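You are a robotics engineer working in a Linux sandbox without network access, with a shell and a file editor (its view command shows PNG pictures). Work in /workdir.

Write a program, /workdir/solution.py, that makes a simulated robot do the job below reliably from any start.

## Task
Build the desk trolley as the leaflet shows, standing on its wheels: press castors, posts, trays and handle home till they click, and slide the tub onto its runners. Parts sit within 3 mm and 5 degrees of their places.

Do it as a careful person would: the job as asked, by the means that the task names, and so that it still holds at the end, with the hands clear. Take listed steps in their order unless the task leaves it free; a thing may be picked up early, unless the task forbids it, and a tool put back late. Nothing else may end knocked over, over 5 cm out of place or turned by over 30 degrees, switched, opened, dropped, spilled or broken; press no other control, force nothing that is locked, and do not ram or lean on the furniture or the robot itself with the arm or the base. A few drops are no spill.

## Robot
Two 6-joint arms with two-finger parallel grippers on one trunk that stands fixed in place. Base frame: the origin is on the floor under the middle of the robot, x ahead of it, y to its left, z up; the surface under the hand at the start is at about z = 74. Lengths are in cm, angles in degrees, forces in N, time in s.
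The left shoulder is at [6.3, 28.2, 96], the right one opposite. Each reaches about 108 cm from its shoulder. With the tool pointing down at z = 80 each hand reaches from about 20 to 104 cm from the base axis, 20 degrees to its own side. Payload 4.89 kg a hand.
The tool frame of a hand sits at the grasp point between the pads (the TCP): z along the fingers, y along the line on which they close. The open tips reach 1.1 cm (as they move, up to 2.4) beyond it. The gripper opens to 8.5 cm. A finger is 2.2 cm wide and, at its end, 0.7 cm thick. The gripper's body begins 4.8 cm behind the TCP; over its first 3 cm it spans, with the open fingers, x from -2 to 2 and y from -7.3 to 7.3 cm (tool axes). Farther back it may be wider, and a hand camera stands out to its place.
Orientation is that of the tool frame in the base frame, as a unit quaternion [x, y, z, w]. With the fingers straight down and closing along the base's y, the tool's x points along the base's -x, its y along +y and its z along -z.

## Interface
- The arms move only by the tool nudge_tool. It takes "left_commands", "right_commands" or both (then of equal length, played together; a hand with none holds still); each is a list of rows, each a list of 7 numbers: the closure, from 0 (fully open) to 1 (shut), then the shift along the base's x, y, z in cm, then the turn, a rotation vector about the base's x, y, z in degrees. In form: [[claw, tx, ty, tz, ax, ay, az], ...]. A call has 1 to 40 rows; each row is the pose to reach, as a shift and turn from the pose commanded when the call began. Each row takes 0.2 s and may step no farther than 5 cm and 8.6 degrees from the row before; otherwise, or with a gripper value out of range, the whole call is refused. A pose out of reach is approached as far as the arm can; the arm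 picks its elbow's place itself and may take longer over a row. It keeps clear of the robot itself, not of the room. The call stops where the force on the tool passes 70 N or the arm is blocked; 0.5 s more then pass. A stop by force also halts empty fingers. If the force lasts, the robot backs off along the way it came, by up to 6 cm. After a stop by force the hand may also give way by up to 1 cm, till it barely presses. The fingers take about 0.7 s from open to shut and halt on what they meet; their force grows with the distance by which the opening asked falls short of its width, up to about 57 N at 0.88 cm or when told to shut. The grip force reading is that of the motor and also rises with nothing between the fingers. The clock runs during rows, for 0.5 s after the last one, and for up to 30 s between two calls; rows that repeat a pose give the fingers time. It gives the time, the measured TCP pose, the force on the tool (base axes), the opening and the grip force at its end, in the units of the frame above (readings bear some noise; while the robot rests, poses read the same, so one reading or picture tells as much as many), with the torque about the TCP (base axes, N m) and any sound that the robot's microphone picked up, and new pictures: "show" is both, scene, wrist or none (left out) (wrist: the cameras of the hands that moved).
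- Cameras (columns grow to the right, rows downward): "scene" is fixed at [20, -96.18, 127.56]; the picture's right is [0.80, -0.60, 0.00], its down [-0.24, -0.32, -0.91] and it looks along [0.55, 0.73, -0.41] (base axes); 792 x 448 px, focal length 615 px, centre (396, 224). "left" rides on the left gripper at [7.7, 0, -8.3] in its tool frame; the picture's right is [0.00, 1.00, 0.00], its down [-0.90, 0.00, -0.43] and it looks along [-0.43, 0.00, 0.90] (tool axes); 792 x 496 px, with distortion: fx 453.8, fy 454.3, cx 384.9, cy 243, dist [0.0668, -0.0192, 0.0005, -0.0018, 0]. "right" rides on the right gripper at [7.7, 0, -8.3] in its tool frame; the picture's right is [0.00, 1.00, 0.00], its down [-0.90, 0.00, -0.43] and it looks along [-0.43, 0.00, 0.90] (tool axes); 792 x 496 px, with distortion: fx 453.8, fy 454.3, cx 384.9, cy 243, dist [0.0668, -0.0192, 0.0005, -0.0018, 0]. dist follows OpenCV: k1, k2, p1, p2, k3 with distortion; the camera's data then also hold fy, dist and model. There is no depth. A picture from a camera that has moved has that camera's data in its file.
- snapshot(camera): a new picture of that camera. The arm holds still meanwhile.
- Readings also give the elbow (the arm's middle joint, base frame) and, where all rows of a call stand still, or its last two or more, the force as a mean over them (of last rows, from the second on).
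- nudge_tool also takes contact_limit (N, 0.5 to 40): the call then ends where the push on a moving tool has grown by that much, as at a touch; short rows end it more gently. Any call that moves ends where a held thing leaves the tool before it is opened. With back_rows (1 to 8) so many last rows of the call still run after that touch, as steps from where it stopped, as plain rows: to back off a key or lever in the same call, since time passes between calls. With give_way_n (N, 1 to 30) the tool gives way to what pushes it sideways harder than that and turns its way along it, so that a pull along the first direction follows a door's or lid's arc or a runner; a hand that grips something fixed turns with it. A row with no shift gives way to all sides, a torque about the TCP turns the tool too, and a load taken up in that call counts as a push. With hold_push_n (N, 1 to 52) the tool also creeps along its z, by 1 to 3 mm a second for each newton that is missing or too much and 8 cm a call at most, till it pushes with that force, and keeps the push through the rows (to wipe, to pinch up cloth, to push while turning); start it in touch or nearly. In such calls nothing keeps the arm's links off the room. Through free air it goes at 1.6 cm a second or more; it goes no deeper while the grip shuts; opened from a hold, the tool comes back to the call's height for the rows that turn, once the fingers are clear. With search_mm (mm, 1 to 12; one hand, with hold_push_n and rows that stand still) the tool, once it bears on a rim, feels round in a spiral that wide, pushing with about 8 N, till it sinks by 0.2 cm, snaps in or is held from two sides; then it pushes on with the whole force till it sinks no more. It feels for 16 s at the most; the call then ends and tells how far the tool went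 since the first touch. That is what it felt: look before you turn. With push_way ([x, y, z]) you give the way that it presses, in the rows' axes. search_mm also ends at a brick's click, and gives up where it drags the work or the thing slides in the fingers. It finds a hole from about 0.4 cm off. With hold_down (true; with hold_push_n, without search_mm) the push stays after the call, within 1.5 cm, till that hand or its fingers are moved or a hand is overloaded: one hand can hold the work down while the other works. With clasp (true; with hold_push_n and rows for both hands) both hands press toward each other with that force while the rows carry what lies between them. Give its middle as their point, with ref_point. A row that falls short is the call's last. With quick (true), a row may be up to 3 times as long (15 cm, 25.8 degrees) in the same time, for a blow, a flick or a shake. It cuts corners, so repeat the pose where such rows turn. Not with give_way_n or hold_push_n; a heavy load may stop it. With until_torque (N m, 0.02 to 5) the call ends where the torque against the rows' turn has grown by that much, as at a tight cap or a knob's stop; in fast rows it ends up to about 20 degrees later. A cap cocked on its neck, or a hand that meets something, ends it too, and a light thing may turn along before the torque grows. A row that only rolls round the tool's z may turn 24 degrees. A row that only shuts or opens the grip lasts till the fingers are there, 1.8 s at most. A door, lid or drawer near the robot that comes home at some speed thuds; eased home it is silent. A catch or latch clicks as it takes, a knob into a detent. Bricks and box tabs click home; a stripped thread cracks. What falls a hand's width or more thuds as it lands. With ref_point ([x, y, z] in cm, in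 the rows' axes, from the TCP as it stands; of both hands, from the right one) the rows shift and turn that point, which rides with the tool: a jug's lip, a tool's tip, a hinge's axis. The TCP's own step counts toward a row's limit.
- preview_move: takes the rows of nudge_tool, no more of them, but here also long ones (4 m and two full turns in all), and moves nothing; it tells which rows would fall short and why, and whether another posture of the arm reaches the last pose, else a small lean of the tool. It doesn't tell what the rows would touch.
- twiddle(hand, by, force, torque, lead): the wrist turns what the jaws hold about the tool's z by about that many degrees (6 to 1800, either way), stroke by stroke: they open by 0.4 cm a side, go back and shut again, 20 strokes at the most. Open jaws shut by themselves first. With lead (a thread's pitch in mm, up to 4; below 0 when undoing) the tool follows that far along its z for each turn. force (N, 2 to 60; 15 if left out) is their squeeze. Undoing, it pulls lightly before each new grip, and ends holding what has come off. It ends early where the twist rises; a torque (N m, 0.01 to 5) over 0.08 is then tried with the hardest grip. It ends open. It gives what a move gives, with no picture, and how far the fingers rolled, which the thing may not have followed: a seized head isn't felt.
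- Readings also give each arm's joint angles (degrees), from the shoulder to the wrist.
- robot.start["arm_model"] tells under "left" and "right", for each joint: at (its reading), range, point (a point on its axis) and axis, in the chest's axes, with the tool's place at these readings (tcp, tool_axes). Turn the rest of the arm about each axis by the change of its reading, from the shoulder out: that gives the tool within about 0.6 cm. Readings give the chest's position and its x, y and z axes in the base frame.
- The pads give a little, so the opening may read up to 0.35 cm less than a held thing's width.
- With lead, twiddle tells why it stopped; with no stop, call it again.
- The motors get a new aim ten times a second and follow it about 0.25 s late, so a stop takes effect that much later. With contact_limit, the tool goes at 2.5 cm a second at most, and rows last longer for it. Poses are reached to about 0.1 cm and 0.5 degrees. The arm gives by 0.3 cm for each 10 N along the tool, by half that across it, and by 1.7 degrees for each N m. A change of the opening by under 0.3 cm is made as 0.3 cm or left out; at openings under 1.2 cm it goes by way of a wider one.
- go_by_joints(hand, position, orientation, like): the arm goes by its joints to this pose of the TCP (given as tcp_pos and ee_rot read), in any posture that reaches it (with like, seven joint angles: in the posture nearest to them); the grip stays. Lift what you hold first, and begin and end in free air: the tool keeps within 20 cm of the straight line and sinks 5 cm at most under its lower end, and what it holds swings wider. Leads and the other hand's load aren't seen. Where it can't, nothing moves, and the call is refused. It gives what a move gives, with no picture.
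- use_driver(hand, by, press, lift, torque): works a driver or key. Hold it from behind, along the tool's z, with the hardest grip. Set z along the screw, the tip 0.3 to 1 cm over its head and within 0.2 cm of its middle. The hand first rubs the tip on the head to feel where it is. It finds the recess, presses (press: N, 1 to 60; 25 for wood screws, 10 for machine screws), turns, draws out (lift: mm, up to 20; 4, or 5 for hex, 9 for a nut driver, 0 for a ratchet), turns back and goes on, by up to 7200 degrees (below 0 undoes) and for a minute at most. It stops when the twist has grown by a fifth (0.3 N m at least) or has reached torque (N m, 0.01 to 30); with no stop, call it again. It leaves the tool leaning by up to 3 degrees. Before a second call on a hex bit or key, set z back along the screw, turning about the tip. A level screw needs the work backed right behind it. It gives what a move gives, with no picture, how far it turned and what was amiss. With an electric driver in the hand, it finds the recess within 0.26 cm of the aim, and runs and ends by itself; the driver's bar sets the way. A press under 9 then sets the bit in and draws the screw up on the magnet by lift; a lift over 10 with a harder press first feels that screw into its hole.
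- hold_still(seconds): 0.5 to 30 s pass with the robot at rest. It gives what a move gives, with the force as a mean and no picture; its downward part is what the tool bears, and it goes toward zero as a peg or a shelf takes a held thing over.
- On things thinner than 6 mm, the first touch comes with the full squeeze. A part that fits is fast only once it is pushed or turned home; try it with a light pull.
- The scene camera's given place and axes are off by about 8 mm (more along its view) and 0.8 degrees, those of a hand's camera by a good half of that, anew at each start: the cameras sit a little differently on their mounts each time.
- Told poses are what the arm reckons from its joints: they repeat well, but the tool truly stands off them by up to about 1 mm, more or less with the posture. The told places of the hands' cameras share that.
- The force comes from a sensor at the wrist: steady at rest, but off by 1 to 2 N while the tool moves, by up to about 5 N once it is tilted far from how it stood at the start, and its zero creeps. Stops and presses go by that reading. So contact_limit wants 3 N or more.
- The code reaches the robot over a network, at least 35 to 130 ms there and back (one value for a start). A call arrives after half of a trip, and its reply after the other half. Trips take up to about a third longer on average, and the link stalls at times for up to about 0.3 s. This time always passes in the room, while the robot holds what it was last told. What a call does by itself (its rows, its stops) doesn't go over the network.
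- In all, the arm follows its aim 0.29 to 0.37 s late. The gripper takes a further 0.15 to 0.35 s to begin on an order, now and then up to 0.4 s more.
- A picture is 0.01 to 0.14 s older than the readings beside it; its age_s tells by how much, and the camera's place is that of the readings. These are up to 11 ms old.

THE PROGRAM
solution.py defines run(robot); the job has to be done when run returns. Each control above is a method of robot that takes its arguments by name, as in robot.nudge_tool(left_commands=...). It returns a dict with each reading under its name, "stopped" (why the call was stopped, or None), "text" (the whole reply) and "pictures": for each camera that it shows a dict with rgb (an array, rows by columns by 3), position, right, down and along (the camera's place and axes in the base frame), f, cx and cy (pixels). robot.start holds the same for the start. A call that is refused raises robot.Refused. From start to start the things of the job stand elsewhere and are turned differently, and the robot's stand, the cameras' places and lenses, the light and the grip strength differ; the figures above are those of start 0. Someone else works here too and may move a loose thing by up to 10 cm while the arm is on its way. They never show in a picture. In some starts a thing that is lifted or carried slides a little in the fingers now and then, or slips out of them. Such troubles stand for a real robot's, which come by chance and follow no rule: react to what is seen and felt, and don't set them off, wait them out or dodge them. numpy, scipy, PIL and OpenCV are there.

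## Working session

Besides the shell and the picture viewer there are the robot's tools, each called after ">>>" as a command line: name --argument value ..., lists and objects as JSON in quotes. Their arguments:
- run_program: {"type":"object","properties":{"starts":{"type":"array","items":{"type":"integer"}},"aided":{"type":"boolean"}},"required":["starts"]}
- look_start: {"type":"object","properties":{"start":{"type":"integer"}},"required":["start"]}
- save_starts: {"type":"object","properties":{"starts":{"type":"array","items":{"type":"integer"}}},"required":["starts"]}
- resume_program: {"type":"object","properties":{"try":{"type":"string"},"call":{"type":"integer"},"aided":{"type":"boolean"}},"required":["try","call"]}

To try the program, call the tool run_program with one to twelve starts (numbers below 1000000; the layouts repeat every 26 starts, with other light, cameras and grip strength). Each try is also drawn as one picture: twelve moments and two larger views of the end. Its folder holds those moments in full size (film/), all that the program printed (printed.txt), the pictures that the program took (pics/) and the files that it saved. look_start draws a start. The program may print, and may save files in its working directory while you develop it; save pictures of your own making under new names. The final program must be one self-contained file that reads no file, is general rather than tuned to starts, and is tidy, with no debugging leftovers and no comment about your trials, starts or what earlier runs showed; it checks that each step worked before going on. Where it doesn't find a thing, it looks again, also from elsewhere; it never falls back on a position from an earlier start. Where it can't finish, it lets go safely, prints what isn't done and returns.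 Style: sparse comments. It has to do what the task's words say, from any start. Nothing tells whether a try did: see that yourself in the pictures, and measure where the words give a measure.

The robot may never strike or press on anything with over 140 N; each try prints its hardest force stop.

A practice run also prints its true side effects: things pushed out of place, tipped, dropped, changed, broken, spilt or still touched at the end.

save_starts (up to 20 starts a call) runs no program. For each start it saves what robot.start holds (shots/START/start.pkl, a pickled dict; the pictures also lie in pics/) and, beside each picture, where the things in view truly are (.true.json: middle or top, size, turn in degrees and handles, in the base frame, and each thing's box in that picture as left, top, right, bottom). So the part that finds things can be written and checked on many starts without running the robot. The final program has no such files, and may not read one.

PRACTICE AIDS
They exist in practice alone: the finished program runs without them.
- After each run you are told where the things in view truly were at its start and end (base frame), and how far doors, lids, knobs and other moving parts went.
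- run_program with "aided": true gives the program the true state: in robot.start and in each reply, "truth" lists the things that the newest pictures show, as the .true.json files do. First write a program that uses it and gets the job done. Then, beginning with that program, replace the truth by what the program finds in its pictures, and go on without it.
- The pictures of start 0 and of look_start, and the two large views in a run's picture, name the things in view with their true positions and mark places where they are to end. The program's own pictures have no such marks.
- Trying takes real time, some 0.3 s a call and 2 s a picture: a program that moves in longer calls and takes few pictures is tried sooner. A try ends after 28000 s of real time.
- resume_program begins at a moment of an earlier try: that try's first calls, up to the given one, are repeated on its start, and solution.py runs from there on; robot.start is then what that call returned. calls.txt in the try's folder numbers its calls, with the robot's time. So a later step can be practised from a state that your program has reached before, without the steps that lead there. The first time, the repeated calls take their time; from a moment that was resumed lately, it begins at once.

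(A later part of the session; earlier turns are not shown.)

```bash
cd /workdir && cat src/g_find.py
```

```text
# ---------------------------------------------------------------- finding things

CELL = 0.4
TRUSTED = 0.4
PLAN = np.moveaxis(np.mgrid[44:128:CELL, -88:66:CELL], 0, -1)


def cells(P):
    return np.clip(np.rint((P[..., :2] - PLAN[0, 0]) / CELL), 0, np.array(PLAN.shape[:2]) - 1).astype(np.int32)


def share(views, P, colours, ignore=(), known=()):
    """For each point: in how many views it has one of the colours, and in how many it can be judged."""
    points = P.reshape(-1, 3).astype(np.float32)
    hits, seen = np.zeros((2, len(points)), np.float32)
    among = lambda kinds: np.isin(np.arange(HIDDEN + 1), kinds)
    for view in views:
        uv = view.project(points)
        inside = np.nonzero(view.within(uv))[0]
        u, v = np.rint(uv[inside]).astype(int).T
        label = view.shown()[v, u]
        for thing in known:
            outline = view.project(thing.corners(0.2))
            lo, hi = outline.min(0), outline.max(0)
            k = np.nonzero(among(thing.colours)[label] & (u > lo[0]) & (u < hi[0]) & (v > lo[1]) & (v < hi[1]))[0]
            if len(k):
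                eye, Q = apply(inv(thing.T), view.eye), apply(inv(thing.T), points[inside[k]])
                depth = np.where(among(colours)[label[k]], 3, 1)[:, None]
                label[k[thing.crate.hides(eye, eye + depth * (Q - eye), 0.2)]] = HIDDEN
        hits[inside] += among(colours)[label]
        seen[inside] += ~among((HIDDEN, *ignore))[label]
    return hits.reshape(P.shape[:-1]), seen.reshape(P.shape[:-1])


def level(height):
    return np.dstack([PLAN, np.full(PLAN.shape[:2], TABLE + height)])


def solidity(views, P, colours, ignore=(), known=()):
    hits, seen = share(views, P, colours, ignore, known)
    return (hits / (seen + 0.4)) ** 2


def open_table(table, leaflet):
    """The cells of the plan where a loose part can be."""
    x, y = np.moveaxis(PLAN, 2, 0)
    free = (x > table.edge - 0.4) & (x < min(table.edge + 55, 114))
    free &= (y > table.sides[0] + 1) & (y < table.sides[1] - 1)
    depth, side, _ = np.moveaxis(apply(inv(leaflet.T), level(1)), 2, 0)
    return free & ((depth < -0.5) | (np.abs(side) > leaflet.bounds[1][1]))


def disc(radius):
    n = int(radius / CELL)
    kernel = (np.hypot(*np.mgrid[-n:n + 1, -n:n + 1]) * CELL <= radius).astype(np.float32)
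    return kernel / kernel.sum()


def peaks(values, least, spacing, most):
    values, found = values.copy(), []
    while len(found) < most and values.max() > least:
        found.append(PLAN[np.unravel_index(values.argmax(), values.shape)])
        values[np.linalg.norm(PLAN - found[-1], axis=2) < spacing] = 0
    return found


def beyond(size, yaw):
    """For the cells round a turned rectangle: how far outside it they lie."""
    n = int((np.hypot(*size) / 2 + 2.5) / CELL)
    grid = np.moveaxis(np.mgrid[-n:n + 1, -n:n + 1], 0, -1) * CELL
    return (np.abs(grid @ turn(Z, yaw)[:2, :2]) - np.array(size) / 2).max(2)


def find_rectangles(views, size, height, colours, most, known=(), ignore=(BLACK,)):
    """Poses on the table at which a rectangle of that colour stands out from what is around it."""
    hits, seen = share(views, level(height), colours, ignore, known)
    grey = share(views, level(height), (GREY,), known=known)[0]
    inside, around = (2 * hits - seen) / (seen + 0.1), (seen - 2 * (hits + grey)) / (seen + 0.1)
    yaws, scores = np.arange(0, 180, 5), []
    for yaw in yaws:
        out = beyond(size, yaw)
        kernels = [k.astype(np.float32) / k.sum() for k in ((out < 0) & (out > -3.5), (out > 0.3) & (out < 2))]
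        scores.append(cv2.filter2D(inside, -1, kernels[0]) + cv2.filter2D(around, -1, kernels[1]))
    best, way = np.max(scores, 0), np.argmax(scores, 0)
    return [flat(*xy, TABLE, yaws[way[tuple(cells(xy))]]) for xy in peaks(best, 0.75, min(size), most)]


@functools.lru_cache(4096)
def depth_along(shape, up):
    return shape.bounds(across(up).T)[0][2]


def lowest(shape, R):
    return depth_along(shape, tuple(R[2].round(3)))


def resting(shape, T, height=0.0):
    return pose(T[:3, :3], (*T[:2, 3], TABLE + height - lowest(shape, T[:3, :3])))


def best_views(views, thing, most, others=()):
    """The views that show most of the thing, and largest."""
    P = apply(thing.T, thing.core)
    worth = [view.sees(P, others).mean() ** 2 / np.linalg.norm(view.eye - thing.middle) for view in views]
    return [views[k] for k in np.argsort(worth)[::-1][:most] if worth[k] > 0.1 * max(worth)]


def best_fit(views, thing, poses, spread, others=(), most=3):
    """Fits the thing from each of the poses, and gives the fit that agrees best with the views."""
    thing = Thing(thing.name, thing.shape, poses[0], thing.colours)
    views = best_views(views, thing, most, others)
    pivot = (thing.bounds[0] + thing.bounds[1]) / 2
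    fits = [Fit(thing.shape, T, spread, thing.colours, pivot=pivot) for T in poses]
    return max((adjust(views, [fit], COARSE, others=others) for fit in fits if views), key=lambda fit: fit.score,
               default=fits[0])


def bodies(things, but=None):
    """What may hide a thing from a camera."""
    return [thing.body for thing in things if thing is not but and thing.name not in ("table", "leaflet")]


def presence(views, thing, others=()):
    """The share of the thing that has its colour in the views."""
    P = apply(thing.T, thing.core)
    hits = seen = 0
    for view in views:
        u, v = np.rint(view.project(P[view.sees(P, others)])).astype(int).T
        label = view.label[v, u]
        hits, seen = hits + np.maximum(np.isin(label, thing.colours), 0.7 * (label == GREY)).sum(), seen + len(u)
    return hits / (seen + 0.5)


def confirm(views, thing, spread, others=(), plan=COARSE):
    """Fits the thing from where it is thought to be; tells whether it is there."""
    views, before = best_views(views, thing, 4, others), thing.T
    if views:
        fit = refit(views, thing.fit(spread, pivot=np.mean(thing.bounds, 0)), others, plan)
        thing.T = fit.T
        if fit.score > TRUSTED and presence(views, thing, others) > max(1.05 - fit.score, 0.35):
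            return True
    thing.T = before
    return False


def search(views, thing, points, xy, radius, rotations, heights, most, known, size=0.3):
    """Resting poses near xy that put the thing's points where the views have its colour."""
    middle = points.mean(0)
    half = radius + np.linalg.norm(points - middle, axis=1).max() + 2 * size
    corner = np.array([xy[0] - half, xy[1] - half, TABLE])
    turned = (points - middle) @ rotations.transpose(0, 2, 1)
    lift = np.array([-lowest(thing.shape, R) + R[2] @ middle for R in rotations])
    turned[:, :, 2] += lift[:, None]
    count = np.ceil(np.array([2 * half, 2 * half, turned[:, :, 2].max() + max(heights)]) / size).astype(int) + 2
    voxels = corner + size * np.moveaxis(np.indices(count), 0, -1)
    views = sorted(views, key=lambda view: -view.sees(voxels[::9, ::9, 4].reshape(-1, 3)).mean())[:7]
    solid = gaussian_filter(solidity(views, voxels, thing.colours, (), known), 0.8).ravel()
    steps = np.arange(-int(radius / size), int(radius / size) + 1, 2)
    shifts = np.array(list(itertools.product(steps, steps, np.rint(np.array(heights) / size).astype(int))))
    strides = np.array([count[1] * count[2], count[2], 1])
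    found = []
    for R, up, cells in zip(rotations, lift, np.rint((turned + (half, half, 0)) / size).astype(int) @ strides):
        scores = solid[cells + (shifts @ strides)[:, None]].sum(1)
        found.append((scores.max(), pose(R, (*xy, TABLE + up) + size * shifts[scores.argmax()] - R @ middle)))
    return distinct([T for _, T in sorted(found, key=lambda pair: -pair[0])[:150]], most, np.inf, 28)


LYING = [0.6, 0.6, 0.02, 0.05, 0.05, 4]
UPRIGHT = [0.4, 0.4, 0.02, 0.05, 0.05, 0.01]
LOOSE = [0.6, 0.6, 0.4, 8, 8, 8]
UPSIDE_DOWN = pose(turn(X, 180))


def find_table(views):
    """The table top as far as it is blue, and the leaflet that stands on it."""
    hits, seen = share(views, level(0), (BLUE,), (BLACK,))
    blue = cv2.morphologyEx((hits > 0.6 * seen).astype(np.uint8), cv2.MORPH_OPEN, np.ones((5, 5), np.uint8)) > 0
    if blue.sum() * CELL ** 2 < 1000:
        raise Trouble("the table is not in view")
    edge = np.median(PLAN[blue.argmax(0), 0, 0][blue.any(0)]) - CELL / 2
    right, left = np.percentile(PLAN[blue][:, 1], (0.3, 99.7))
    table = Thing("table", Shape().box((edge, right - 60, TABLE - 8), (edge + 90, left + 60, TABLE), 0), np.eye(4), ())
    table.edge, table.sides = edge, (right, left)
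    covered = (hits <= 0.15 * seen).astype(np.float32)
    inside = (PLAN[..., 0] > edge + 20) & (PLAN[..., 1] > right + 20) & (PLAN[..., 1] < left - 20)
    feet = [(PLAN[-1, 0, 0], 0.0, 0.0)]
    for yaw in range(-24, 25, 2):
        kernel = (beyond((12, 40), yaw) < 0).astype(np.float32)
        full = cv2.filter2D(covered, -1, kernel / kernel.sum(), borderType=cv2.BORDER_REPLICATE)
        spots = PLAN[inside & (full > 0.985)]
        if len(spots):
            feet.append((*spots[spots[:, 0] < spots[:, 0].min() + 0.5].mean(0), yaw))
    x, y, yaw = min(feet)
    T = flat(x, y, TABLE, yaw) @ pose(turn(Y, 28), -6 * X)
    return [table, Thing("leaflet", Shape().box((0, -23, -1), (14, 23, 33), 0), T, (GREY, CREAM, BLACK))]


def tray_poses(tray, T):
    ends = [T, T @ flat(0, 0, 0, 180)][:1 + (tray.name == "top")]
    return [resting(tray.shape, T @ side) for T in ends
            for side in (UPSIDE_DOWN, np.eye(4))[:1 + (tray.name != "base")]]


def find_trays(views, trays, known=(), spread=LYING, most_views=3):
    """Gives each tray the outline that it fits best."""
    spots = find_rectangles(views, (20.9, 13.9), 2.2, (CREAM,), len(trays) + 1, known)
    others = bodies(known)
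    fits = [[best_fit(views, tray, tray_poses(tray, T), spread, others, most_views) for T in spots] for tray in trays]
    for choice in sorted(itertools.permutations(range(len(spots)), len(trays)),
                         key=lambda choice: -sum(row[k].score for row, k in zip(fits, choice)))[:1]:
        return [row[k] for row, k in zip(fits, choice)]
    return []


def find_tub(views, tub, known):
    fits = [best_fit(views, tub, [resting(tub.shape, T @ flat(0, 0, 0, yaw) @ side) for yaw in (0, 90)
                                  for side in (np.eye(4), UPSIDE_DOWN)], LYING, bodies(known))
            for T in find_rectangles(views, (12.6, 12.6), 3.5, (CREAM,), 2, known)]
    return max(fits, key=lambda fit: fit.score, default=None)


BLOCKS = ((20.0, 10.4, 1.8), (11.5, 11.1, 1.6), (15.5, 5.0, 1.8))


def find_block(views, size, known):
    """One of the wooden holders that the small parts came in, as a list."""
    x, y, z = size
    for T in find_rectangles(views, (x, y), z, (WOOD,), 1, known, (BLACK, CREAM)):
        block = Thing("holder", Shape().box((-x / 2, -y / 2, 0), (x / 2, y / 2, z)), T, (WOOD,))
        block.T = best_fit(views, block, [T, T @ flat(0, 0, 0, 90)][:1 + (x < 1.3 * y)], LYING, bodies(known), 5).T
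        block.size = size
        return [block]
    return []


def find_racked_posts(views, rack, known):
    holes = [apply(rack.T, (x, y, BLOCKS[0][2])) for x in (-7.5, -2.5, 2.5, 7.5) for y in (-2.7, 2.7)]
    posts = [Thing("post", post_shape(), pose(None, hole)) for hole in holes]
    posts = [post for post in posts if presence(views, post, bodies(known)) > 0.6]
    return [post for post in posts if confirm(views, post, UPRIGHT, bodies(known + posts, post))]


def spun(axes, step):
    return np.array([turn(Z, yaw) @ R for yaw in range(0, 360, step) for R in axes])


HALF_HANDLE = np.array([(0, 5.7, -0.7), (0, 5.7, 0.2), *LEG, (2.37, 2.8, 4.71), (2.37, 0.9, 4.71)])
SEARCHES = {
    "handle": (np.vstack([HALF_HANDLE, HALF_HANDLE @ MIRROR]),
               spun([turn(X, roll) @ turn(Y, tilt) for tilt in range(-135, 91, 15) for roll in (-14, 0, 14)], 10)),
    "post": (np.arange(-0.7, 8.3, 0.8)[:, None] * Z, spun([turn(Y, tilt) for tilt in (0, 70, 90, 110)], 10))}


def fit_loose(views, thing, xy, known):
    """The pose of a small part that lies near xy, on the table or on something low."""
    points, rotations = SEARCHES[thing.name]
    poses = search(views, thing, points, xy, 3.6, rotations, (0, 0.9, 1.7, 2.6), 5, known)
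    return best_fit(views, thing, poses, LOOSE, bodies(known), 4)


def cream_spots(views, known, free):
    solid = free * np.maximum.reduce([solidity(views, level(z), (CREAM,), (), known) for z in (0.9, 2.2, 3.6, 6.3)])
    return peaks(cv2.filter2D((solid > 0.4) * solid, -1, disc(6)), 0.015, 8, 3)


def find_slender(views, thing, known, free):
    """The handle, or a post that lies about."""
    fits = []
    for xy in cream_spots(views, known, free):
        fits.append(fit_loose(views, thing, xy, known))
        if fits[-1].score > 0.55:
            break
    return max(fits, key=lambda fit: fit.score, default=None)


def twin_edges(views, floor, size, others):
    """Poses over a floor that have an edge on both sides of their x axis, a post's width apart; the clearest first."""
    grid, near = (np.moveaxis(np.mgrid[-x:x + 0.01:0.1, -y:y + 0.01:0.1], 0, -1) for x, y in (size, (4.5, 4.5)))
    found = []
    for height in (1.0, 2.0, 3.0):
        P = apply(floor, np.dstack([grid, np.full(grid.shape[:2], height)])).reshape(-1, 3)
        seen = np.reshape([view.sees(P, others) for view in views], (-1, *grid.shape[:2]))
        light = np.log([sample(view.image(None), view.project(P)).mean(1) + 4 for view in views]).reshape(seen.shape)
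        slopes = np.stack(np.gradient(light, axis=(1, 2)), -1)
        for yaw in range(0, 180, 4):
            axes = turn(Z, yaw)[:2, :2]
            edge = (np.minimum(np.abs(slopes @ axes[:, 1]) / 0.05, 1) * seen).sum(0) / (seen.sum(0) + 0.7)
            along, aside = np.moveaxis(near @ axes, 2, 0)
            lines = [(np.abs(along) < 4.2) & (np.abs(aside - by) < 0.12) for by in (-1.06, 0, 1.06)]
            left, middle, right = (cv2.filter2D(edge, -1, line / line.sum(), borderType=cv2.BORDER_CONSTANT)
                                   for line in lines)
            merit = np.sqrt(np.abs(left * right)) - 0.7 * middle
            found.append((merit.max(), floor @ flat(*grid.reshape(-1, 2)[merit.argmax()], height, yaw)))
    return distinct([T for _, T in sorted(found, key=lambda pair: -pair[0])], 3, 1.5, 15)


def find_inside(views, post, tray, known):
    """A post that lies in a tray or the tub, whose colour it shares."""
    floor = flat(*tray.T[:2, 3], tray.T[2, 3] + FLOOR * (tray.T[2, 2] > 0), heading(tray.T[:3, 0]))
    others, size = bodies(known), tray.bounds[1][:2] - 1.2
    views = best_views(views, Thing("floor", Shape().box((*-size, 1), (*size, 2)), floor), 4, others)
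    fit = Fit(post.shape, floor, LOOSE, pivot=np.mean(post.bounds, 0))
    fits = [refit(views, fit.at(T @ flat(0, 0, 0, end) @ pose(turn(Y, 90), -fit.pivot[2] * X)), others, CLOSE)
            for T in (twin_edges(views, floor, size, others) if views else ()) for end in (0, 180)]
    clear = lambda fit: min(thing.distance(apply(fit.T, post.core)).min() for thing in known) > 0.4
    return max((fit for fit in fits if fit.score > 0.7 and clear(fit)), key=SCORE, default=None)


def find_in_socket(views, post, seat, known):
    """A post that stands or leans in a socket that should be empty."""
    if min(thing.distance(apply(seat, [4 * Z]))[0] for thing in known) > 1:
        fit = best_fit(views, post, [seat] + [seat @ pose(R) for R in spun([turn(Y, 18)], 45)], LOOSE, bodies(known), 4)
        post.T = fit.T
        return fit if presence(views, post, bodies(known)) > 0.85 else None


DARK, LIGHT, STEEL = range(3)
AGREEMENT = np.array([[-0.5, -1.0, -0.7, -1.0, 1.0, -0.3, 0.0],
                      [0.3, -0.7, 0.5, 0.0, -1.0, 1.0, 0.0],
                      [0.7, -0.6, 0.4, 0.0, -1.0, 1.0, 0.0]], np.float32)


def castor_skin():
    """Points on a castor, with their normals (none on the stem), colours and weights."""
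    rows = [(z * Z, 0 * Z, STEEL, 2.0) for z in (-0.9, -0.6, -0.3, 0.15)]
    rows += [(z * Z, 0 * Z, DARK, 2.0) for z in (0.6, 0.9)]
    for side, k in itertools.product((Y, -Y), range(12)):
        out = turn(Y, 30 * k) @ X
        rows += [(AXLE + 1.33 * side + 1.19 * out, side, LIGHT, 1.5), (AXLE + side + 1.45 * out, out, DARK, 1.0)]
    return [np.array(column) for column in zip(*rows)]


SKIN = castor_skin()
CASTOR_RESTS = spun([turn(Y, tilt) for tilt in (52.3, 0, -85)] + [turn(X, tilt) for tilt in (-90, -66, 66, 90)], 10)


def castor_at(R, centre):
    return pose(R, centre - R @ AXLE)


def castor_likeness(views, rotations, centres, others):
    """For each rotation at each wheel centre: how well a castor's dark and light parts agree with the views."""
    points, normals, kinds, weights = SKIN
    out, N = (k @ rotations.transpose(0, 2, 1) for k in (points - AXLE, normals))
    middle = centres.mean(0, keepdims=True)
    total, count = np.zeros((len(rotations), len(centres))), np.full(len(centres), 0.5)
    for view in views:
        toward = unit(view.eye - middle[0])
        clear = (out @ toward > 0) | (np.linalg.norm(np.cross(out, toward), axis=2) > 1.8)
        facing = (weights * np.where(normals.any(1), np.clip(1.3 * N @ toward - 0.2, 0, 1), clear)).astype(np.float32)
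        seen = np.nonzero(view.sees(centres + 1.5 * toward, others))[0]
        worth = np.pad(AGREEMENT[:, view.shown()], ((0, 0), (200, 200), (200, 200)))
        pixels = lambda uv: np.rint(uv).astype(int) @ (1, worth.shape[2])
        offsets = pixels((view.project(middle + out.reshape(-1, 3)) - view.project(middle)).clip(-199, 199))
        at = pixels(view.project(centres[seen]).clip(0, view.size - 1) + 200)
        for k, (offset, weight) in enumerate(zip(offsets.reshape(facing.shape) + kinds * worth[0].size, facing)):
            total[k, seen] += weight[weight > 0] @ worth.ravel()[offset[weight > 0, None] + at]
        count[seen] += 1
    heights = np.array([R[2] @ AXLE - lowest(castor_shape(), R) for R in rotations])
    return total / count / 25 - 3 * np.maximum(TABLE + heights[:, None] - 0.2 - centres[:, 2], 0)


def sharing_wheel(T):
    """The ways in which a castor can rest with its wheel just so."""
    rivals = [castor_at(align(R[:, 1], np.sign(along) * T[:3, 1]) @ R, apply(T, AXLE))
              for R, along in zip(CASTOR_RESTS, CASTOR_RESTS[:, :, 1] @ T[:3, 1]) if abs(along) > 0.985]
    return np.array(distinct([T] + rivals, np.inf, np.inf, 7))


def fit_castor(views, xy, free, others, taken):
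    """The castor that lies or stands near xy, clear of those taken."""
    castor = Thing("castor", castor_shape(), castor_at(np.eye(3), np.array([*xy, TABLE + 2.5])), (BLACK, GREY))
    views = best_views(views, castor, 5, others)
    steps = np.arange(-1.75, 1.8, 0.25)
    centres = np.array(list(itertools.product(steps, steps, np.arange(1.35, 4.4, 0.3)))) + (*xy, TABLE)
    hits = sum(share(views, centres + 0.7 * way, castor.colours)[0] for way in (X, Y, Z, -X, -Y, -Z))
    hits *= free[tuple(cells(centres).T)]
    for other in taken:
        hits[other.distance(centres) < 0.9] = 0
    if not hits.any():
        return None
    centres = centres[np.argsort(-hits)[:min(800, (hits >= 0.7 * hits.max()).sum())]]
    scores = castor_likeness(views, CASTOR_RESTS, centres, others)
    best = np.argsort(-scores.max(1))[:80]
    chosen = distinct([castor_at(CASTOR_RESTS[k], centres[scores[k].argmax()]) for k in best], 5, np.inf, 25)
    fit = castor.fit([0.4, 0.4, 0.2, 6, 6, 8], pivot=AXLE)
    tried = lambda T, plan: adjust(views, [fit.at(T)], plan, others=others)
    likeness = lambda T: castor_likeness(views, T[None, :3, :3], apply(T, [AXLE]), others).item()
    merit = lambda fit: fit.evidence + 40 * likeness(fit.T) - 12 * (fit.T[2, 0] > 0.9)
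    best = max((tried(T, plan) for T in chosen for plan in (COARSE[2:], CLOSE)), key=merit)
    rivals = sharing_wheel(best.T)
    scores = castor_likeness(views, rivals[:, :3, :3], apply(best.T, [AXLE]), others)[:, 0]
    best = max([best] + [tried(T, FINE) for T in rivals[np.argsort(-scores)[:8]]], key=merit)
    twin = best.T @ swung(np.eye(4), turn(AXLE + 0.3 * Z, 180), AXLE)
    return max((refit(views, fit.at(T), others, COARSE[2:]) for T in (best.T, twin)), key=merit)


def dark_spots(views, known, free, most):
    solid = [solidity(views, level(z), (BLACK,), (GREY,), known) for z in (1.6, 3.3, 4.3)]
    return peaks(free * np.maximum.reduce([cv2.filter2D(k, -1, disc(1.3)) for k in solid]), 0.2, 2.2, most)


def find_castors(views, known, free, most):
    taken = [thing for thing in known if thing.name in ("castor", "wheel")]
    found, doubtful = [], []
    clear = lambda xy, gap: all(math.dist(xy[:2], other.middle[:2]) > gap for other in found)
    for xy in dark_spots(views, known, free, most + 4):
        if len(found) < most and clear(xy, 1.8):
            fit = fit_castor(views, xy, free, bodies(known + found), taken + found)
            if fit and fit.score > TRUSTED:
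                (found if fit.score > 0.6 else doubtful).append(Thing("castor", castor_shape(), fit.T, fit.colours))
    for castor in doubtful:
        if len(found) < most and clear(castor.middle, 2.4):
            found.append(castor)
    return found
```

```bash
cd /workdir && cat src/h_look.py
```

```text
# ---------------------------------------------------------------- taking stock

KIT = {"castor": 4, "post": 8, "shelf": 1, "top": 1, "handle": 1, "tub": 1}
SHAPES = {"castor": castor_shape(), "post": post_shape(), "shelf": tray_shape("shelf"), "top": tray_shape("top"),
          "handle": handle_shape(), "tub": tub_shape()}
SWIVEL = Shape().rod(0 * Z, (WHEELS_HIGH - STUB - 0.1) * Z, 2.4, 0, (0, 0))
STANDING = [0.5, 0.5, 0.08, 0.1, 0.1, 2]


def new_part(name, T=None):
    return Thing(name, SHAPES[name], T, (BLACK, GREY) if name == "castor" else (CREAM,))


def racked(thing):
    return thing.name == "post" and thing.T[2, 2] > 0.99 and abs(thing.T[2, 3] - TABLE - BLOCKS[0][2]) < 0.3


class Looker(Mover):
    """Keeps track of the loose parts, and of the trolley, whose axes are those of its base."""

    def __init__(self, robot):
        super().__init__(robot)
        self.trolley = Thing("base", tray_shape("base"))
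        self.wanted = dict(KIT)
        self.table = self.leaflet = None
        self.holders, self.wheel_seats = [], []
        self.scatter, self.calibrated, self.rolled = 0.0, False, False

    def parts(self, *names):
        return [thing for thing in self.things if thing.name in (names or KIT)]

    @property
    def upright(self):
        return self.trolley.T[2, 2] > 0

    @property
    def deck(self):
        """The pose of the trolley's highest tray, in its axes."""
        return pose(None, TIER * (2 - self.wanted["shelf"] - self.wanted["top"]) * Z)

    def levelled(self, T):
        """The trolley's pose as it must be on the table: on its wheels, or on its rim."""
        level = flat(*T[:2, 3], TABLE + WHEELS_HIGH, heading(T[:3, 0]))
        return level if T[2, 2] > 0 else shifted(level, (RIM - WHEELS_HIGH) * Z) @ UPSIDE_DOWN

    def sweep(self):
        """Pictures of the whole table from above; from a little elsewhere each further time."""
        views, scatter, self.scatter = [], self.scatter, 3.0
        for arm, ys in ((self.right, (-8, -32, -56)), (self.left, (-6, 14, 34))):
            self.park(self.other(arm))
            self.spread(arm, OPEN)
            for x, y, pitch in [(70, y, 4) for y in ys] + [(97, y, 24) for y in ys[::-1]]:
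                point = (x, y, TABLE) + scatter * self.random.uniform(-1, 1, 3)
                poses = [self.drawn_in(arm, sighting(point, distance, 0.5 * arm.bearing(point), pitch))
                         for distance in (44, 49, 54)]
                free = self.clearance(arm, poses) > 1.5
                if free.any():
                    self.travel(arm, poses[int(free.argmax())])
                    views.append(self.look(arm))
        return views

    def circle(self, arm, point):
        """Pictures of one spot from many sides, with the hand rolled both ways."""
        views = []
        for distance, yaw, pitch, roll in ((30, 0, 15, 0), (29, 0, 20, 85), (27, 40, 42, 0), (23, 0, 40, 0),
                                           (27, -40, 42, 0), (29, 0, 20, -85), (25, 0, 0, 0)):
            poses = [sighting(point, distance + back, arm.bearing(point) + yaw, pitch + more, roll)
                     for back in (0, 4, 8) for more in (0, 8, 16, 24)]
            free = self.clearance(arm, poses) > 1.5
            if free.any():
                self.travel(arm, poses[int(free.argmax())])
                views.append(self.look(arm))
        return views

    def calibrate(self):
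        """Finds how the hand cameras sit on their mounts, from pictures of the trays."""
        room = Thing("room", Shape().box((45, -95, 60), (130, 70, 86), 0).box((90, -50, 60), (130, 35, 90), 0)
                     .box((96, -50, 60), (130, 35, 102), 0), np.eye(4))
        self.things, self.holders = [room], []
        for arm in self.arms:
            arm.camera = Camera()
        trays = [self.trolley, new_part("shelf"), new_part("top")]
        wide = self.sweep()
        found = find_trays(wide, trays, (), [0.6, 0.6, 0.8, 0.05, 0.05, 4], 1)
        if not found:
            raise Trouble("the three trays are not in view")
        for tray, fit in zip(trays, found):
            tray.T = resting(tray.shape, fit.T)
        room.reshape(Shape().box((45, -95, 60), (130, 70, 85), 0))
        self.things = [room, find_table(wide)[1]]
        close = []
        for arm in (self.left, self.right):
            self.park(self.other(arm))
            close += self.circle(arm, self.trolley.middle)
        self.align_cameras(trays, wide, close)
        self.table, self.leaflet = find_table(wide)
        self.things = [self.table, self.leaflet, self.trolley]
        self.take_stock(wide + close)
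        self.calibrated = True

    def align_cameras(self, trays, wide, close):
        mounts = [kind(arm.camera) for arm in self.arms for kind in (Mount, Offset)]
        fits = [tray.fit([1, 1, 0.02, 0.05, 0.05, 3]) for tray in trays]
        for fit, tray in zip(fits, trays):
            fit.views = wide + close if tray is self.trolley else best_views(wide, tray, 4)
        adjust(wide + close, fits, ((30, True), (22, True)) + COARSE + FINE[2:], mounts)
        for fit, tray in zip(fits, trays):
            tray.T = fit.T
        if fits[0].score < TRUSTED:
            raise Trouble("the cameras don't agree on the base")

    def find_trolley(self, views):
        trolley = self.trolley
        trolley.T = self.levelled(trolley.T)
        others = bodies(self.things, trolley)
        if confirm(views, trolley, STANDING, others):
            return
        sides = [np.eye(4)] * (not self.wanted["castor"]) + [UPSIDE_DOWN] * (self.wanted["post"] == KIT["post"])
        trays, body, fits = self.parts("shelf", "top", "tub"), trolley.core[trolley.core[:, 2] > 0], []
        for side in sides:
            height = self.levelled(side)[2, 3] - TABLE + (2.2 + self.deck[2, 3]) * (side[2, 2] > 0)
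            spots = [T @ side for T in find_rectangles(views, (20.9, 13.9), height, (CREAM,), 3, trays)]
            spots += search(views, trolley, body[::2], trolley.middle[:2], 22,
                            spun([side[:3, :3]], 5)[:36], (0,), 2, trays, 0.6)
            for T in spots:
                poses = [self.levelled(T @ flat(0, 0, 0, yaw)) for yaw in (0, 180)]
                poses.sort(key=lambda T: apart(T, trolley.T)[1])
                fits.append(best_fit(views, trolley, poses[:2 - self.wanted["top"]], LYING, others))
        lying = [thing for thing in trays if thing.middle[2] < TABLE + 4]
        fits = [fit for fit in fits if fit.score > TRUSTED and room_for(trolley, [fit.T], lying)[0] > -0.9]
        if not fits:
            raise Trouble("the trolley is not in view")
        trolley.T = max(fits, key=lambda fit: fit.score - apart(fit.T, trolley.T)[0] / 100).T
        self.rolled |= self.upright

    def take_stock(self, views):
        """Checks the things that are known against the views, and seeks the parts that are missing."""
        there = lambda thing: thing.name != "castor" and confirm(views, thing, LYING, bodies(self.things, thing))
        stood, riders = self.trolley.T, []
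        for thing in self.holders + self.parts():
            if not there(thing):
                self.things.remove(thing)
                riders += [thing] * bool(room_for(thing, [thing.T], [self.trolley])[0] < 0)
        self.holders = [thing for thing in self.holders if thing in self.things]
        self.find_trolley(views)
        for thing in riders:
            thing.T = self.trolley.T @ inv(stood) @ thing.T
            if thing.name in KIT and there(thing):
                self.things.append(thing)
        missing = lambda name: self.wanted[name] - len(self.parts(name))
        known = lambda: self.things[1:]
        trays = [new_part(name) for name in ("shelf", "top") if missing(name)]
        for tray, fit in zip(trays, find_trays(views, trays, known()) if trays else ()):
            self.note(tray.name, fit)
        if missing("tub"):
            self.note("tub", find_tub(views, new_part("tub"), known()))
        for size in BLOCKS:
            if all(holder.size != size for holder in self.holders):
                found = find_block(views, size, known())
                self.holders += found
                self.things += found
                if found and size == BLOCKS[0]:
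                    self.things += find_racked_posts(views, found[0], known())[:max(missing("post"), 0)]
        for corner in CORNERS:
            if missing("post") > 0 and self.upright:
                seat = self.trolley.T @ self.deck @ pose(None, corner + (RIM + 0.4) * Z)
                self.note("post", find_in_socket(views, new_part("post"), seat, known()))
        free = open_table(self.table, self.leaflet)
        for name in ("handle", "post"):
            while missing(name) > 0 and self.note(name, find_slender(views, new_part(name), known(), free)):
                pass
        for tray in [new_part("shelf", self.trolley.T @ self.deck)] + self.parts("shelf", "top", "tub"):
            while missing("post") > 0 and self.note("post", find_inside(views, new_part("post"), tray, known())):
                pass
        for name in ("handle", "post"):
            if missing(name) > 0:
                self.seek(name, cream_spots(views, known(), free))
        if missing("castor") > 0:
            self.things += find_castors(views, known() + self.wheels(), free, missing("castor"))
        if missing("castor") > 0:
            self.seek("castor", dark_spots(views, known() + self.wheels(), free, 3))

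    def seek(self, name, spots):
        """Looks from close by at spots that have the colour of a missing part."""
        for xy in spots:
            if len(self.parts(name)) < self.wanted[name]:
                R, shape = turn(Y, 90), SHAPES[name]
                self.things.append(new_part(name, resting(shape, pose(R, (*xy, 0) - R @ shape.middle))))
                try:
                    self.inspect(self.things[-1])
                except Trouble:
                    self.things.pop()

    def wheels(self):
        return [Thing("wheel", SWIVEL, self.trolley.T @ seat, (BLACK, GREY)) for seat in self.wheel_seats]

    def note(self, name, fit):
        if fit and fit.score > TRUSTED:
            self.things.append(new_part(name, fit.T))
            return True

    def watch(self, arm, P, but=None, eyes=(), pitches=(38, 52, 64, 75), distances=(23, 29, 36)):
        """A picture with the points in sight, taken from another side than the eyes."""
        centre = P.mean(0)
        poses = np.array([sighting(centre, distance, arm.bearing(centre) + yaw, pitch)
                          for distance in distances for pitch in pitches for yaw in range(-105, 106, 15)])
        lenses = (poses @ LENS)[:, :3, 3]
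        cost = arm.strain(poses) + np.linalg.norm(lenses - centre, axis=1) / 20
        cost += np.linalg.norm(poses[:, :3, 3] - arm.T[:3, 3], axis=1) / 80
        for eye in eyes:
            cost += 1.5 * (unit(lenses - centre) @ unit(eye - centre)) ** 2
        other = self.other(arm)
        things = self.around(arm, [] if other.grasp else [other])
        screens = [(inv(thing.T), thing) for thing in things if thing is not but and thing is not self.table]
        queue = [(cost[k], False, k) for k in np.nonzero(np.isfinite(cost))[0]]
        heapq.heapify(queue)
        tries = 0
        while queue and tries < 6:
            value, judged, k = heapq.heappop(queue)
            if not judged:
                hidden = np.zeros(len(P), bool)
                for back, thing in screens:
                    eye, Q = apply(back, lenses[k]), apply(back, P)
                    if thing.crate.hides(eye, Q).any():
                        hidden |= thing.shape.hides(eye, Q)
                heapq.heappush(queue, (value + 3 * hidden.mean(), True, k))
            elif self.clearance(arm, poses[[k]], things, care=4)[0] > 3:
                tries += 1
                if self.route(arm, poses[k], things)[0]:
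                    self.travel(arm, poses[k])
                    return self.look(arm)
        raise Trouble("there is no free place to look from")

    def nearer(self, thing):
        return min(self.arms, key=lambda arm: math.dist(arm.shoulder, thing.middle))

    def inspect(self, thing):
        """Finds from close by how a small part lies."""
        if racked(thing) or thing.name not in ("castor", *SEARCHES):
            return
        arm, views = self.nearer(thing), []
        for pitches in ((10, 25, 40), (45, 58), (45, 58)):
            views.append(self.watch(arm, apply(thing.T, thing.core), thing, [view.eye for view in views], pitches,
                                    (19, 24, 31) if thing.name == "castor" else (23, 29, 36)))
        rest = [other for other in self.things[1:] if other is not thing]
        if thing.name == "castor":
            return self.inspect_castors(views, thing)
        if not confirm(views, thing, LOOSE, bodies(rest)):
            thing.T = fit_loose(views, thing, thing.middle[:2], rest).T
            if not confirm(views, thing, LOOSE, bodies(rest), FINE):
                raise Trouble(f"the {thing.name} is not where it was")
        if thing.name == "post" and thing.T[2, 2] < 0.99:
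            thing.T = pose(frame(thing.T[:3, 2], np.cross(Z, thing.T[:3, 2])), thing.T[:3, 3])

    def inspect_castors(self, views, first):
        """Finds a castor afresh, and with it those that lie close by."""
        off = lambda castor, spot=first.middle: math.dist(castor.middle, spot)
        near = sorted((castor for castor in self.parts("castor") if off(castor) < 6), key=off)
        known = [thing for thing in self.things[1:] if thing not in near] + self.wheels()
        free = open_table(self.table, self.leaflet) & (np.linalg.norm(PLAN - first.middle[:2], axis=2) < 7)
        found = find_castors(views, known, free, len(near))
        if not found:
            raise Trouble("the castor is not where it was")
        unseen = sorted(near, key=lambda old: min(off(new, old.middle) for new in found))[len(found):]
        for old, new in zip([castor for castor in near if castor not in unseen], sorted(found, key=off)):
            old.T = new.T
        if first in unseen:
            raise Trouble("the castor is not where it was")

    def locate_trolley(self, arm):
        corners = apply(self.levelled(self.trolley.T), CORNERS)
        self.find_trolley([self.watch(arm, corners, self.trolley, pitches=(15, 28, 40), distances=(29, 34, 40))])
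```

```bash
cd /workdir && cat src/i_grasp.py
```

```text
# ---------------------------------------------------------------- taking hold

class Grasp:
    """A tool pose in a part's axes. A castor held by its wheel swings, so it has other such poses later."""

    def __init__(self, T, width, opening, cost=0.0, later=None):
        self.T, self.width, self.opening, self.cost = T, width, opening, cost
        self.swings, self.later = bool(later), later or [(0.0, T)]
        self.back = 6.0

    def run_up(self, T):
        return [backed(T, share * self.back) for share in (0, 0.25, 0.5, 1)]


def grasp_of(arm):
    """The grasp in which the arm has its load now."""
    return Grasp(inv(arm.hold), arm.grasp.width, arm.grasp.opening)


def jaws(point, closing, lean, depth, way=-Z):
    """The tool pose that has the point between its pads, depth beyond the TCP."""
    R = frame(way, closing) @ turn(Y, -lean)
    return pose(R, point - depth * R[:, 2])


def fan(point, closing, leans, depths, width, opening, cost=0.0, way=-Z, fussy=1 / 60):
    """Grasps that share a closing line; the first lean and depth are the best."""
    return [Grasp(jaws(point, side * closing, lean, depth, way), width, opening,
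                  cost + fussy * abs(lean - leans[0]) + 0.4 * abs(depth - depths[0]))
            for side in (1, -1) for lean in leans for depth in depths]


def castor_grasps():
    grasps = []
    for side, depth, opening in itertools.product((Y, -Y), (1.3, 1.8, 2.3), (4.2, 3.4)):
        later = [(abs(lean - 25) / 80, jaws(AXLE, side, lean, depth)) for lean in (25, 10, 40, -10, -25)]
        grasps += [Grasp(jaws(AXLE, side, lean, depth), WHEEL_WIDTH, opening, 0.6 * depth - 0.4 * opening + 0.9, later)
                   for lean in range(0, 360, 12)]
    leans = [side * lean for lean in range(35, 126, 10) for side in (1, -1)]
    grasps += fan(AXLE + 0.05 * X, X, leans, (1.2, 1.7, 2.2), 3.1, 4.6, 1.0, fussy=0)
    for z, spin in itertools.product((0, -0.5), (0, 65, 90, 115)):
        grasps += fan(z * Z, turn(Z, spin) @ Y, leans, (1.6, 1.9), 1.45, 2.4, 1.5, fussy=0)
    return grasps


def post_grasps():
    """By the upper end, for pressing it in."""
    return [grasp for spin in range(0, 180, 15) for below, cost in ((1.2, 0), (2.6, 0.5))
            for grasp in fan((POST - below) * Z, turn(Z, spin) @ Y, (30, 20, 40, 50, 58), (0, 0.8, 1.6, 2.3),
                             2.0, 3.6, cost)]


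def cross_grasps():
    """Across a post that lies with its x axis down, for taking it out of a tight spot."""
    return [Grasp(jaws(z * Z, k * turn(Z, spin) @ Y, k * (90 + lean), 1.6 + abs(lean) / 62), 2.0, opening,
                  2.4 - opening / 2 + abs(z - 4) / 8)
            for k, spin, opening in itertools.product((1, -1), (0, 10, -10, 22, -22), (3.4, 2.7))
            for z in (4, 2.3, 5.8, 0.9, 7.4, -0.2, 8.6) for lean in (0, 20, -20, 40, -40, 55)
            if -0.3 < z - lean / 50 < 8.7]


def wall_grasps(point, closing, cost=0.0):
    return fan(np.array(point), closing, (10, -5, 25, -20, 35, -35, 45), (1.7, 2.1, 2.5), WALL, 3.0, cost,
               fussy=1 / 120)


def tray_grasps():
    long = [((x, k * (WALL_Y - WALL / 2), 1.4), Y, abs(x) / 15) for k in (1, -1) for x in (-5, -2.5, 0, 2.5, 5)]
    short = [((k * (WALL_X - WALL / 2), y, 1.4), X, 1.0) for k in (1, -1) for y in (-1.5, 0, 1.5)]
    return [grasp for spot in long + short for grasp in wall_grasps(*spot)]


def bar_grasps(rolls, leans, places, depths):
    return [grasp for roll in rolls for y in places
            for grasp in fan(BAR + y * Y, turn(Y, roll) @ X, leans, depths, 1.58, 3.4, abs(y) / 8,
                             turn(Y, roll) @ -Z, 1 / 120)]


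def leg_grasps():
    """By one leg of the handle, which leaves its bar to the other hand."""
    return [grasp for side in (np.eye(3), MIRROR)
            for spot, width in ((LEG[0] - 0.6 * Z, 2.02), ((LEG[1] + LEG[2]) / 2, 1.6))
            for grasp in fan(spot @ side, Y, range(0, 360, 15), (1.0, 1.4, 1.7, 2.1), width, 3.4, 2 - width, fussy=0)]


def base_grasps():
    """Over the floor and the rim of a long side, from beside it."""
    grasps = [grasp for k in (1, -1) for x in (0, 2, -2)
              for grasp in fan(np.array([x, k * (WALL_Y - 1.5), RIM / 2]), Z, (0, 6, -6, 12, -12, 24, -24), (1.2, 1.7),
                               2.55, 4.6, abs(x) / 5, -k * Y)]
    for grasp in grasps:
        grasp.back = 3.6
    return grasps


def stand_off(lean):
    """How far from a surface the middle of the leaning fingertips keeps, so that their corner is clear of it."""
    return 0.7 + 1.1 * abs(np.sin(np.radians(lean)))


def touches(point, width, way=-Z):
    """The fingertips a little above a point, ready to press it."""
    return [Grasp(jaws(point - stand_off(lean) * way, turn(Z, spin) @ Y, lean, fingertip(width), way),
                  width, width, abs(lean) / 25) for spin in range(0, 360, 15) for lean in (0, 8, 16, 25)]


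def rubs(post, way):
    """The fingertips a little above a lying post, ready to slide or roll it that way."""
    along, side = post.T[:3, 2], np.cross(Z, way)
    leans = (0, 15, -15, 30, -30, 45, -45) if abs(way @ along) > 0.5 else (0,)
    return [Grasp(inv(post.T) @ jaws(post.middle + by * along + 0.2 * way + (1 + stand_off(lean)) * Z,
                                     k * side, lean, fingertip(0.6)), 0.6, 0.6, abs(lean) / 30 + abs(by) / 4)
            for k in (1, -1) for lean in leans for by in (0, 1.5, -1.5, 3, -2.5)]


def nudges(way):
    """Tool poses with the open fingertips at the tub's wall, to push it that way."""
    for lean, side in itertools.product(np.radians((40, 50, 30)), (-X, X)):
        cos, sin = np.cos(lean), np.sin(lean)
        yield jaws(1.4 * Z - TUB_WALL * way - 1.1 * (cos * way + sin * Z), side * way[1], 0, fingertip(4.5),
                   sin * way - cos * Z)


POST_GRASPS = post_grasps()
GRASPS = {"castor": castor_grasps(), "post": POST_GRASPS + cross_grasps(), "shelf": tray_grasps(), "top": tray_grasps(),
          "handle": leg_grasps(), "base": base_grasps(),
          "tub": [grasp for k in (1, -1) for x in (0, 2, -2)
                  for grasp in wall_grasps((x, k * 5.9, 2.4), Y, abs(x) / 6)]}


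def slant(poses):
    """A cost for tools that don't point down."""
    return (np.degrees(np.arccos(np.clip(-poses[:, 2, 2], -1, 1))) / 60) ** 2


Plan = collections.namedtuple("Plan", "cost arm grasp hold goal", defaults=[None] * 4)


class Handler(Looker):
    """Takes things up and puts them down. With whim, it doesn't stick to the easiest grasp."""

    whim = 0.0

    def choose(self, thing, grasps, goals=None, arms=None, extra=(), skip=(), held=False, suits=None):
        """The easiest free grasp with which the thing can be set into one of the goals, given as (cost, pose)."""
        known = {}

        def tightness(arm, grasp, T, placing):
            key = arm, grasp.opening, placing, (T.round(3) + 0.0).tobytes()
            if key not in known:
                things = self.around(arm, [self.other(arm), thing, *skip]) + list(extra)
                poses = grasp.run_up(T)
                room = self.clearance(arm, poses[:1], things, grasp.opening, 1.0)[0]
                if room > 0:
                    lifts = [shifted(T, up * Z) for up in (1.5, 4)]
                    room = self.clearance(arm, poses + lifts, things, grasp.opening, 1.0).min()
                if room > 0 and not placing:
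                    room = min(room, self.clearance(arm, poses, [thing], grasp.opening, 1.0).min())
                known[key] = np.inf if room < 0.17 else 2 * max(0.6 - room, 0)
            return known[key]

        picks = thing.T @ np.array([grasp.T for grasp in grasps])
        options = []
        for arm in arms or self.arms:
            first = np.array([grasp.cost for grasp in grasps]) + (0 if held else arm.strain(picks) + slant(picks))
            whim = self.whim * self.random.random(len(grasps))
            options += [(cost + whim[k], arm, k) for k, cost in enumerate(first) if cost < 5]
        best = Plan(np.inf)
        for cost, arm, k in sorted(options, key=lambda option: option[0]):
            if cost >= best.cost:
                break
            grasp, ends = grasps[k], [(0.0, grasps[k].T, None)]
            if goals:
                ends = [(a + b, hold, j) for a, hold in grasp.later for j, (b, _) in enumerate(goals)]
                tools = np.array([goals[j][1] @ hold for _, hold, j in ends])
                more = np.array([end[0] for end in ends]) + arm.strain(tools) + slant(tools)
                ends = [(more[n], *ends[n][1:]) for n in np.argsort(more) if cost + more[n] < best.cost]
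            if ends and not held:
                cost += tightness(arm, grasp, picks[k], False)
            if suits and cost < best.cost and not suits(arm, picks[k]):
                continue
            for more, hold, j in ends:
                if cost + more >= best.cost:
                    break
                total = cost + more + (tightness(arm, grasp, goals[j][1] @ hold, True) if goals else 0)
                if total < best.cost:
                    best = Plan(total, arm, grasp, hold, j)
        return best if best.arm else None

    def approach(self, arm, thing, grasp, spread):
        """Brings the open fingers round the thing, after a last look at it."""
        self.spread(arm, grasp.opening)
        self.make_way(arm, [backed(thing.T @ grasp.T, by) for by in (-3, 0, 3)])
        self.travel(arm, backed(thing.T @ grasp.T, grasp.back))
        if not confirm([self.look(arm)], thing, spread, bodies(self.things, thing)):
            raise Trouble(f"the {thing.name} is not where it was")
        other = self.other(arm)
        if other.load is thing:
            other.hold = inv(other.T) @ thing.T
        T = thing.T @ grasp.T
        if self.clearance(arm, grasp.run_up(T), width=grasp.opening, care=1).min() < 0:
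            raise Trouble(f"there is no room for the fingers at the {thing.name}")
        if self.settle(arm, backed(T, min(4, grasp.back))):
            self.slide(arm, T, 0.8, 6)
        if apart(arm.T, T)[0] > 0.3:
            self.slide(arm, backed(T, grasp.back))
            raise Trouble(f"the fingers didn't get to the {thing.name}")

    def seize(self, arm, thing, grasp, spread):
        self.approach(arm, thing, grasp, spread)
        self.close(arm, thing, grasp)

    def close(self, arm, thing, grasp):
        arm.grasp = grasp
        self.spread(arm, 0)
        if abs(arm.width - grasp.width) > 0.2 + 0.06 * grasp.width:
            self.let_go(arm)
            raise Trouble(f"the fingers missed the {thing.name}")

    def take(self, arm, thing, grasp):
        may_tilt = thing.name == "castor" or self.other(arm).load
        self.seize(arm, thing, grasp, [0.3, 0.3, 0.1, 1, 1, 3] if may_tilt else [0.4, 0.4, 0.08, 0.3, 0.3, 2])
        arm.load, arm.hold, arm.held_width = thing, inv(arm.T) @ thing.T, arm.width
        arm.lay = thing.T[:3, :3]

    def pick(self, arm, thing, grasp):
        self.take(arm, thing, grasp)
        self.shift(arm, 4 * Z, 1.5)

    def let_go(self, arm):
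        grasp, arm.grasp, arm.load = arm.grasp, None, None
        self.spread(arm, grasp.opening)
        ways = [backed(arm.aim, 6), shifted(arm.aim, 6 * Z), shifted(backed(arm.aim, 4), 4 * Z)]
        rooms = [self.clearance(arm, course(arm.side, arm.aim, T, 1.0), width=arm.gap).min() for T in ways]
        self.slide(arm, ways[int(np.argmax(np.array(rooms) + (0.2, 0, 0)))], 2.0)

    def set_down(self, arm, T):
        """Lowers the load to that pose, or till it touches, and lets go."""
        goal = T @ inv(arm.hold)
        self.travel(arm, shifted(goal, 3.5 * Z))
        self.slide(arm, shifted(goal, -0.3 * Z), 0.35, 5)
        self.relax(arm)
        arm.load.T, arm.load = T, None
        self.spread(arm, arm.width + 0.4)
        self.let_go(arm)

    def elbow_room(self, things):
        """For each cell of the plan: how far it is from the things and from the table's edges."""
        free = (open_table(self.table, self.leaflet) & (PLAN[..., 0] > self.table.edge + 2)).astype(np.uint8)
        free = cv2.dilate(free, np.ones((1, 11), np.uint8))
        for thing in things:
            cv2.fillConvexPoly(free, cv2.convexHull(cells(thing.corners())[:, ::-1].copy()), 0)
        return CELL * cv2.distanceTransform(free, cv2.DIST_L2, 5)

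    def spots_for(self, arm, avoid):
        """Free places for the load on the table, the easiest first. A post lies or stands, the rest lies as before."""
        thing, lays = arm.load, [(0.0, arm.lay)]
        if thing.name == "post":
            lays = [(0.0, frame(X, Y) @ frame(Z, np.cross(Z, arm.hold[2, :3])).T), (1.5, np.eye(3))]
        room = self.elbow_room([other for other in self.things[2:] if other is not thing] + list(avoid))
        spots, balls = PLAN[::4, ::4][room[::4, ::4] > 2], filling(thing.shape, 0.8)
        poses, costs = [], []
        for (first, lay), yaw in itertools.product(lays, range(-165, 181, 15)):
            R = turn(Z, yaw) @ lay
            T = np.tile(resting(thing.shape, pose(R, -R @ np.mean(thing.bounds, 0))), (len(spots), 1, 1))
            under = apply(T[0], balls[:, :3])[:, :2] + spots[:, None]
            gap = (room[tuple(np.moveaxis(cells(under), 2, 0))] - balls[:, 3]).min(1)
            T[:, :2, 3] += spots
            tools = T @ inv(arm.hold)
            cost = first + arm.strain(tools) + slant(tools) + np.linalg.norm(spots - thing.middle[:2], axis=1) / 40
            cost += apart(tools[0], arm.T)[1] / 300 + np.maximum(4.5 - gap, 0) ** 2 / 5
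            cost += self.whim * self.random.random()
            poses += list(T[gap > 0.8])
            costs += list(cost[gap > 0.8])
        return distinct((poses[k] for k in np.argsort(costs)[:np.isfinite(costs).sum()]), 60, 6, 20)

    def put_aside(self, arm, avoid=(), serves=None):
        """Lays the load on a free spot of the table; if it can, on one that serves."""
        thing, spots = arm.load, self.spots_for(arm, avoid)
        grasp = grasp_of(arm)
        for rise in (0.4, 1.6):
            free = [T for T in spots if self.choose(thing, [grasp], [(0.0, shifted(T, rise * Z))], [arm], held=True)]
            if free:
                return self.set_down(arm, next(filter(serves or np.any, free), free[0]))
        raise Trouble(f"there is no free spot for the {thing.name}")

    def hand_over(self, giver, grasps, goals=None):
        """Passes the load to the other hand, in a grasp that serves one of the goals."""
        taker, thing = self.other(giver), giver.load
        giving, balls = Thing("hand", hand_shape(3.4), inv(giver.hold)), filling(hand_shape(3.4), 0.3)
        fits = lambda grasp: min((giving.distance(apply(T, balls[:, :3]), 3) - balls[:, 3]).min()
                                 for T in grasp.run_up(grasp.T))
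        plans = [self.choose(thing, [grasp], goals, [taker], held=True)
                 for grasp in grasps if grasp.cost < 0.4 and fits(grasp) > 1]
        places = np.tile(np.eye(4), (20000, 1, 1))
        places[:, :3, :3] = Rotation.random(len(places), self.random).as_matrix()
        places[:, :3, 3] = self.random.uniform((self.table.edge + 10, -45, 84), (self.table.edge + 22, 30, 112),
                                               (len(places), 3))
        gives = places @ inv(giver.hold)
        first = giver.strain(gives) + slant(gives) + (places[:, 2, 3] - TABLE) / 20
        rest, free = self.around(giver, [taker, thing]), first < 4
        for by in (0, 6):
            free[free] = self.clearance(giver, gives[free] @ pose(None, -by * Z), rest) > 2.5
        places, gives, first = places[free], gives[free], first[free]
        options = []
        for plan in filter(None, plans):
            takes = places @ plan.grasp.T
            cost = first + plan.cost + taker.strain(takes) + slant(takes)
            options += [(cost[k], k, plan) for k in np.argsort(cost)[:150] if np.isfinite(cost[k])]
        for _, k, plan in sorted(options, key=lambda option: option[0])[:1500]:
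            give, take = giver.grasp.run_up(gives[k]), plan.grasp.run_up(places[k] @ plan.grasp.T)
            if (self.clearance(taker, take, rest, 3.4).min() > 2.5
                    and self.clearance(taker, take, giver.things(give[0], 3.4), 3.4).min() > 0.8
                    and self.clearance(giver, give, taker.things(take[0], 3.4), 3.4).min() > 0.8):
                break
        else:
            raise Trouble(f"there is no room to pass the {thing.name} on")
        self.travel(giver, gives[k])
        self.measure(giver)
        self.take(taker, thing, plan.grasp)
        taker.lay = giver.lay
        self.let_go(giver)
        return plan

    def seen_hold(self, arm):
        """How the load sits in the hand, by that hand's camera alone: enough to follow a change."""
        thing = arm.load
        fit = thing.fit([0.15, 0.03, 0.15, 1.5, 1.5, 0.3], axes=arm.T[:3, :3], pivot=apply(inv(arm.hold), 1.2 * Z))
        return inv(arm.T) @ adjust([self.look(arm)], [fit], CLOSE, others=bodies(self.things, thing)).T

    def measure(self, arm, spots=(), helps=1):
        """Finds afresh how the load sits in the hand and, with spots on it to watch, where the trolley stands."""
        helper, thing = self.other(arm), arm.load
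        P = apply(thing.T, thing.core[::1 + len(thing.core) // 12])
        P = np.vstack([P, *itertools.islice(itertools.cycle(spots), len(P) // 2)])
        self.pause()
        views = [self.look(arm)]
        if helps == 1:
            views.append(self.watch(helper, P, thing, [views[0].eye]))
        for _ in range(helps if helps > 1 else 0):
            views.append(self.watch(helper, P, thing, [view.eye for view in views[1:]], (64, 75, 84)))
        swings = arm.grasp.swings
        if swings:
            thing.T = thing.T @ about_axle(arm.swing)
        pivot = AXLE if swings else apply(inv(arm.hold), 1.2 * Z)
        fit = thing.fit([0.3, 0.06, 0.3, 2.5, 8 if swings else 4, 1.5], axes=arm.T[:3, :3], pivot=pivot)
        found = lambda by: refit(views, fit.at(swung(thing.T, turn(arm.T[:3, 1], by), apply(thing.T, pivot))),
                                 bodies(self.things, thing))
        fits = [found(0)]
        if fits[0].score < 0.55 and thing.name != "castor":  # it may have swung far between the pads
            best = max((found(by) for by in (-60, -40, -20, 20, 40, 60)), key=SCORE)
            if best.score > fits[0].score + 0.1:
                fits, fit = [best], fit.at(best.T)
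        if len(spots):
            self.trolley.T = self.levelled(self.trolley.T)
            others = bodies([other for other in self.things if other is not thing], self.trolley)
            fits = register(views, [fit, self.trolley.fit(STANDING)], others)
        if min(fit.score for fit in fits) < TRUSTED:
            raise Trouble(f"the {thing.name} or the trolley is not where it was")
        for body, fit in zip((thing, self.trolley), fits):
            body.T = fit.T
        if swings:
            arm.swing = np.degrees(np.arctan2(-thing.T[2, 0], thing.T[2, 2]))
            thing.T = thing.T @ about_axle(-arm.swing)
        arm.hold = inv(arm.T) @ thing.T
```

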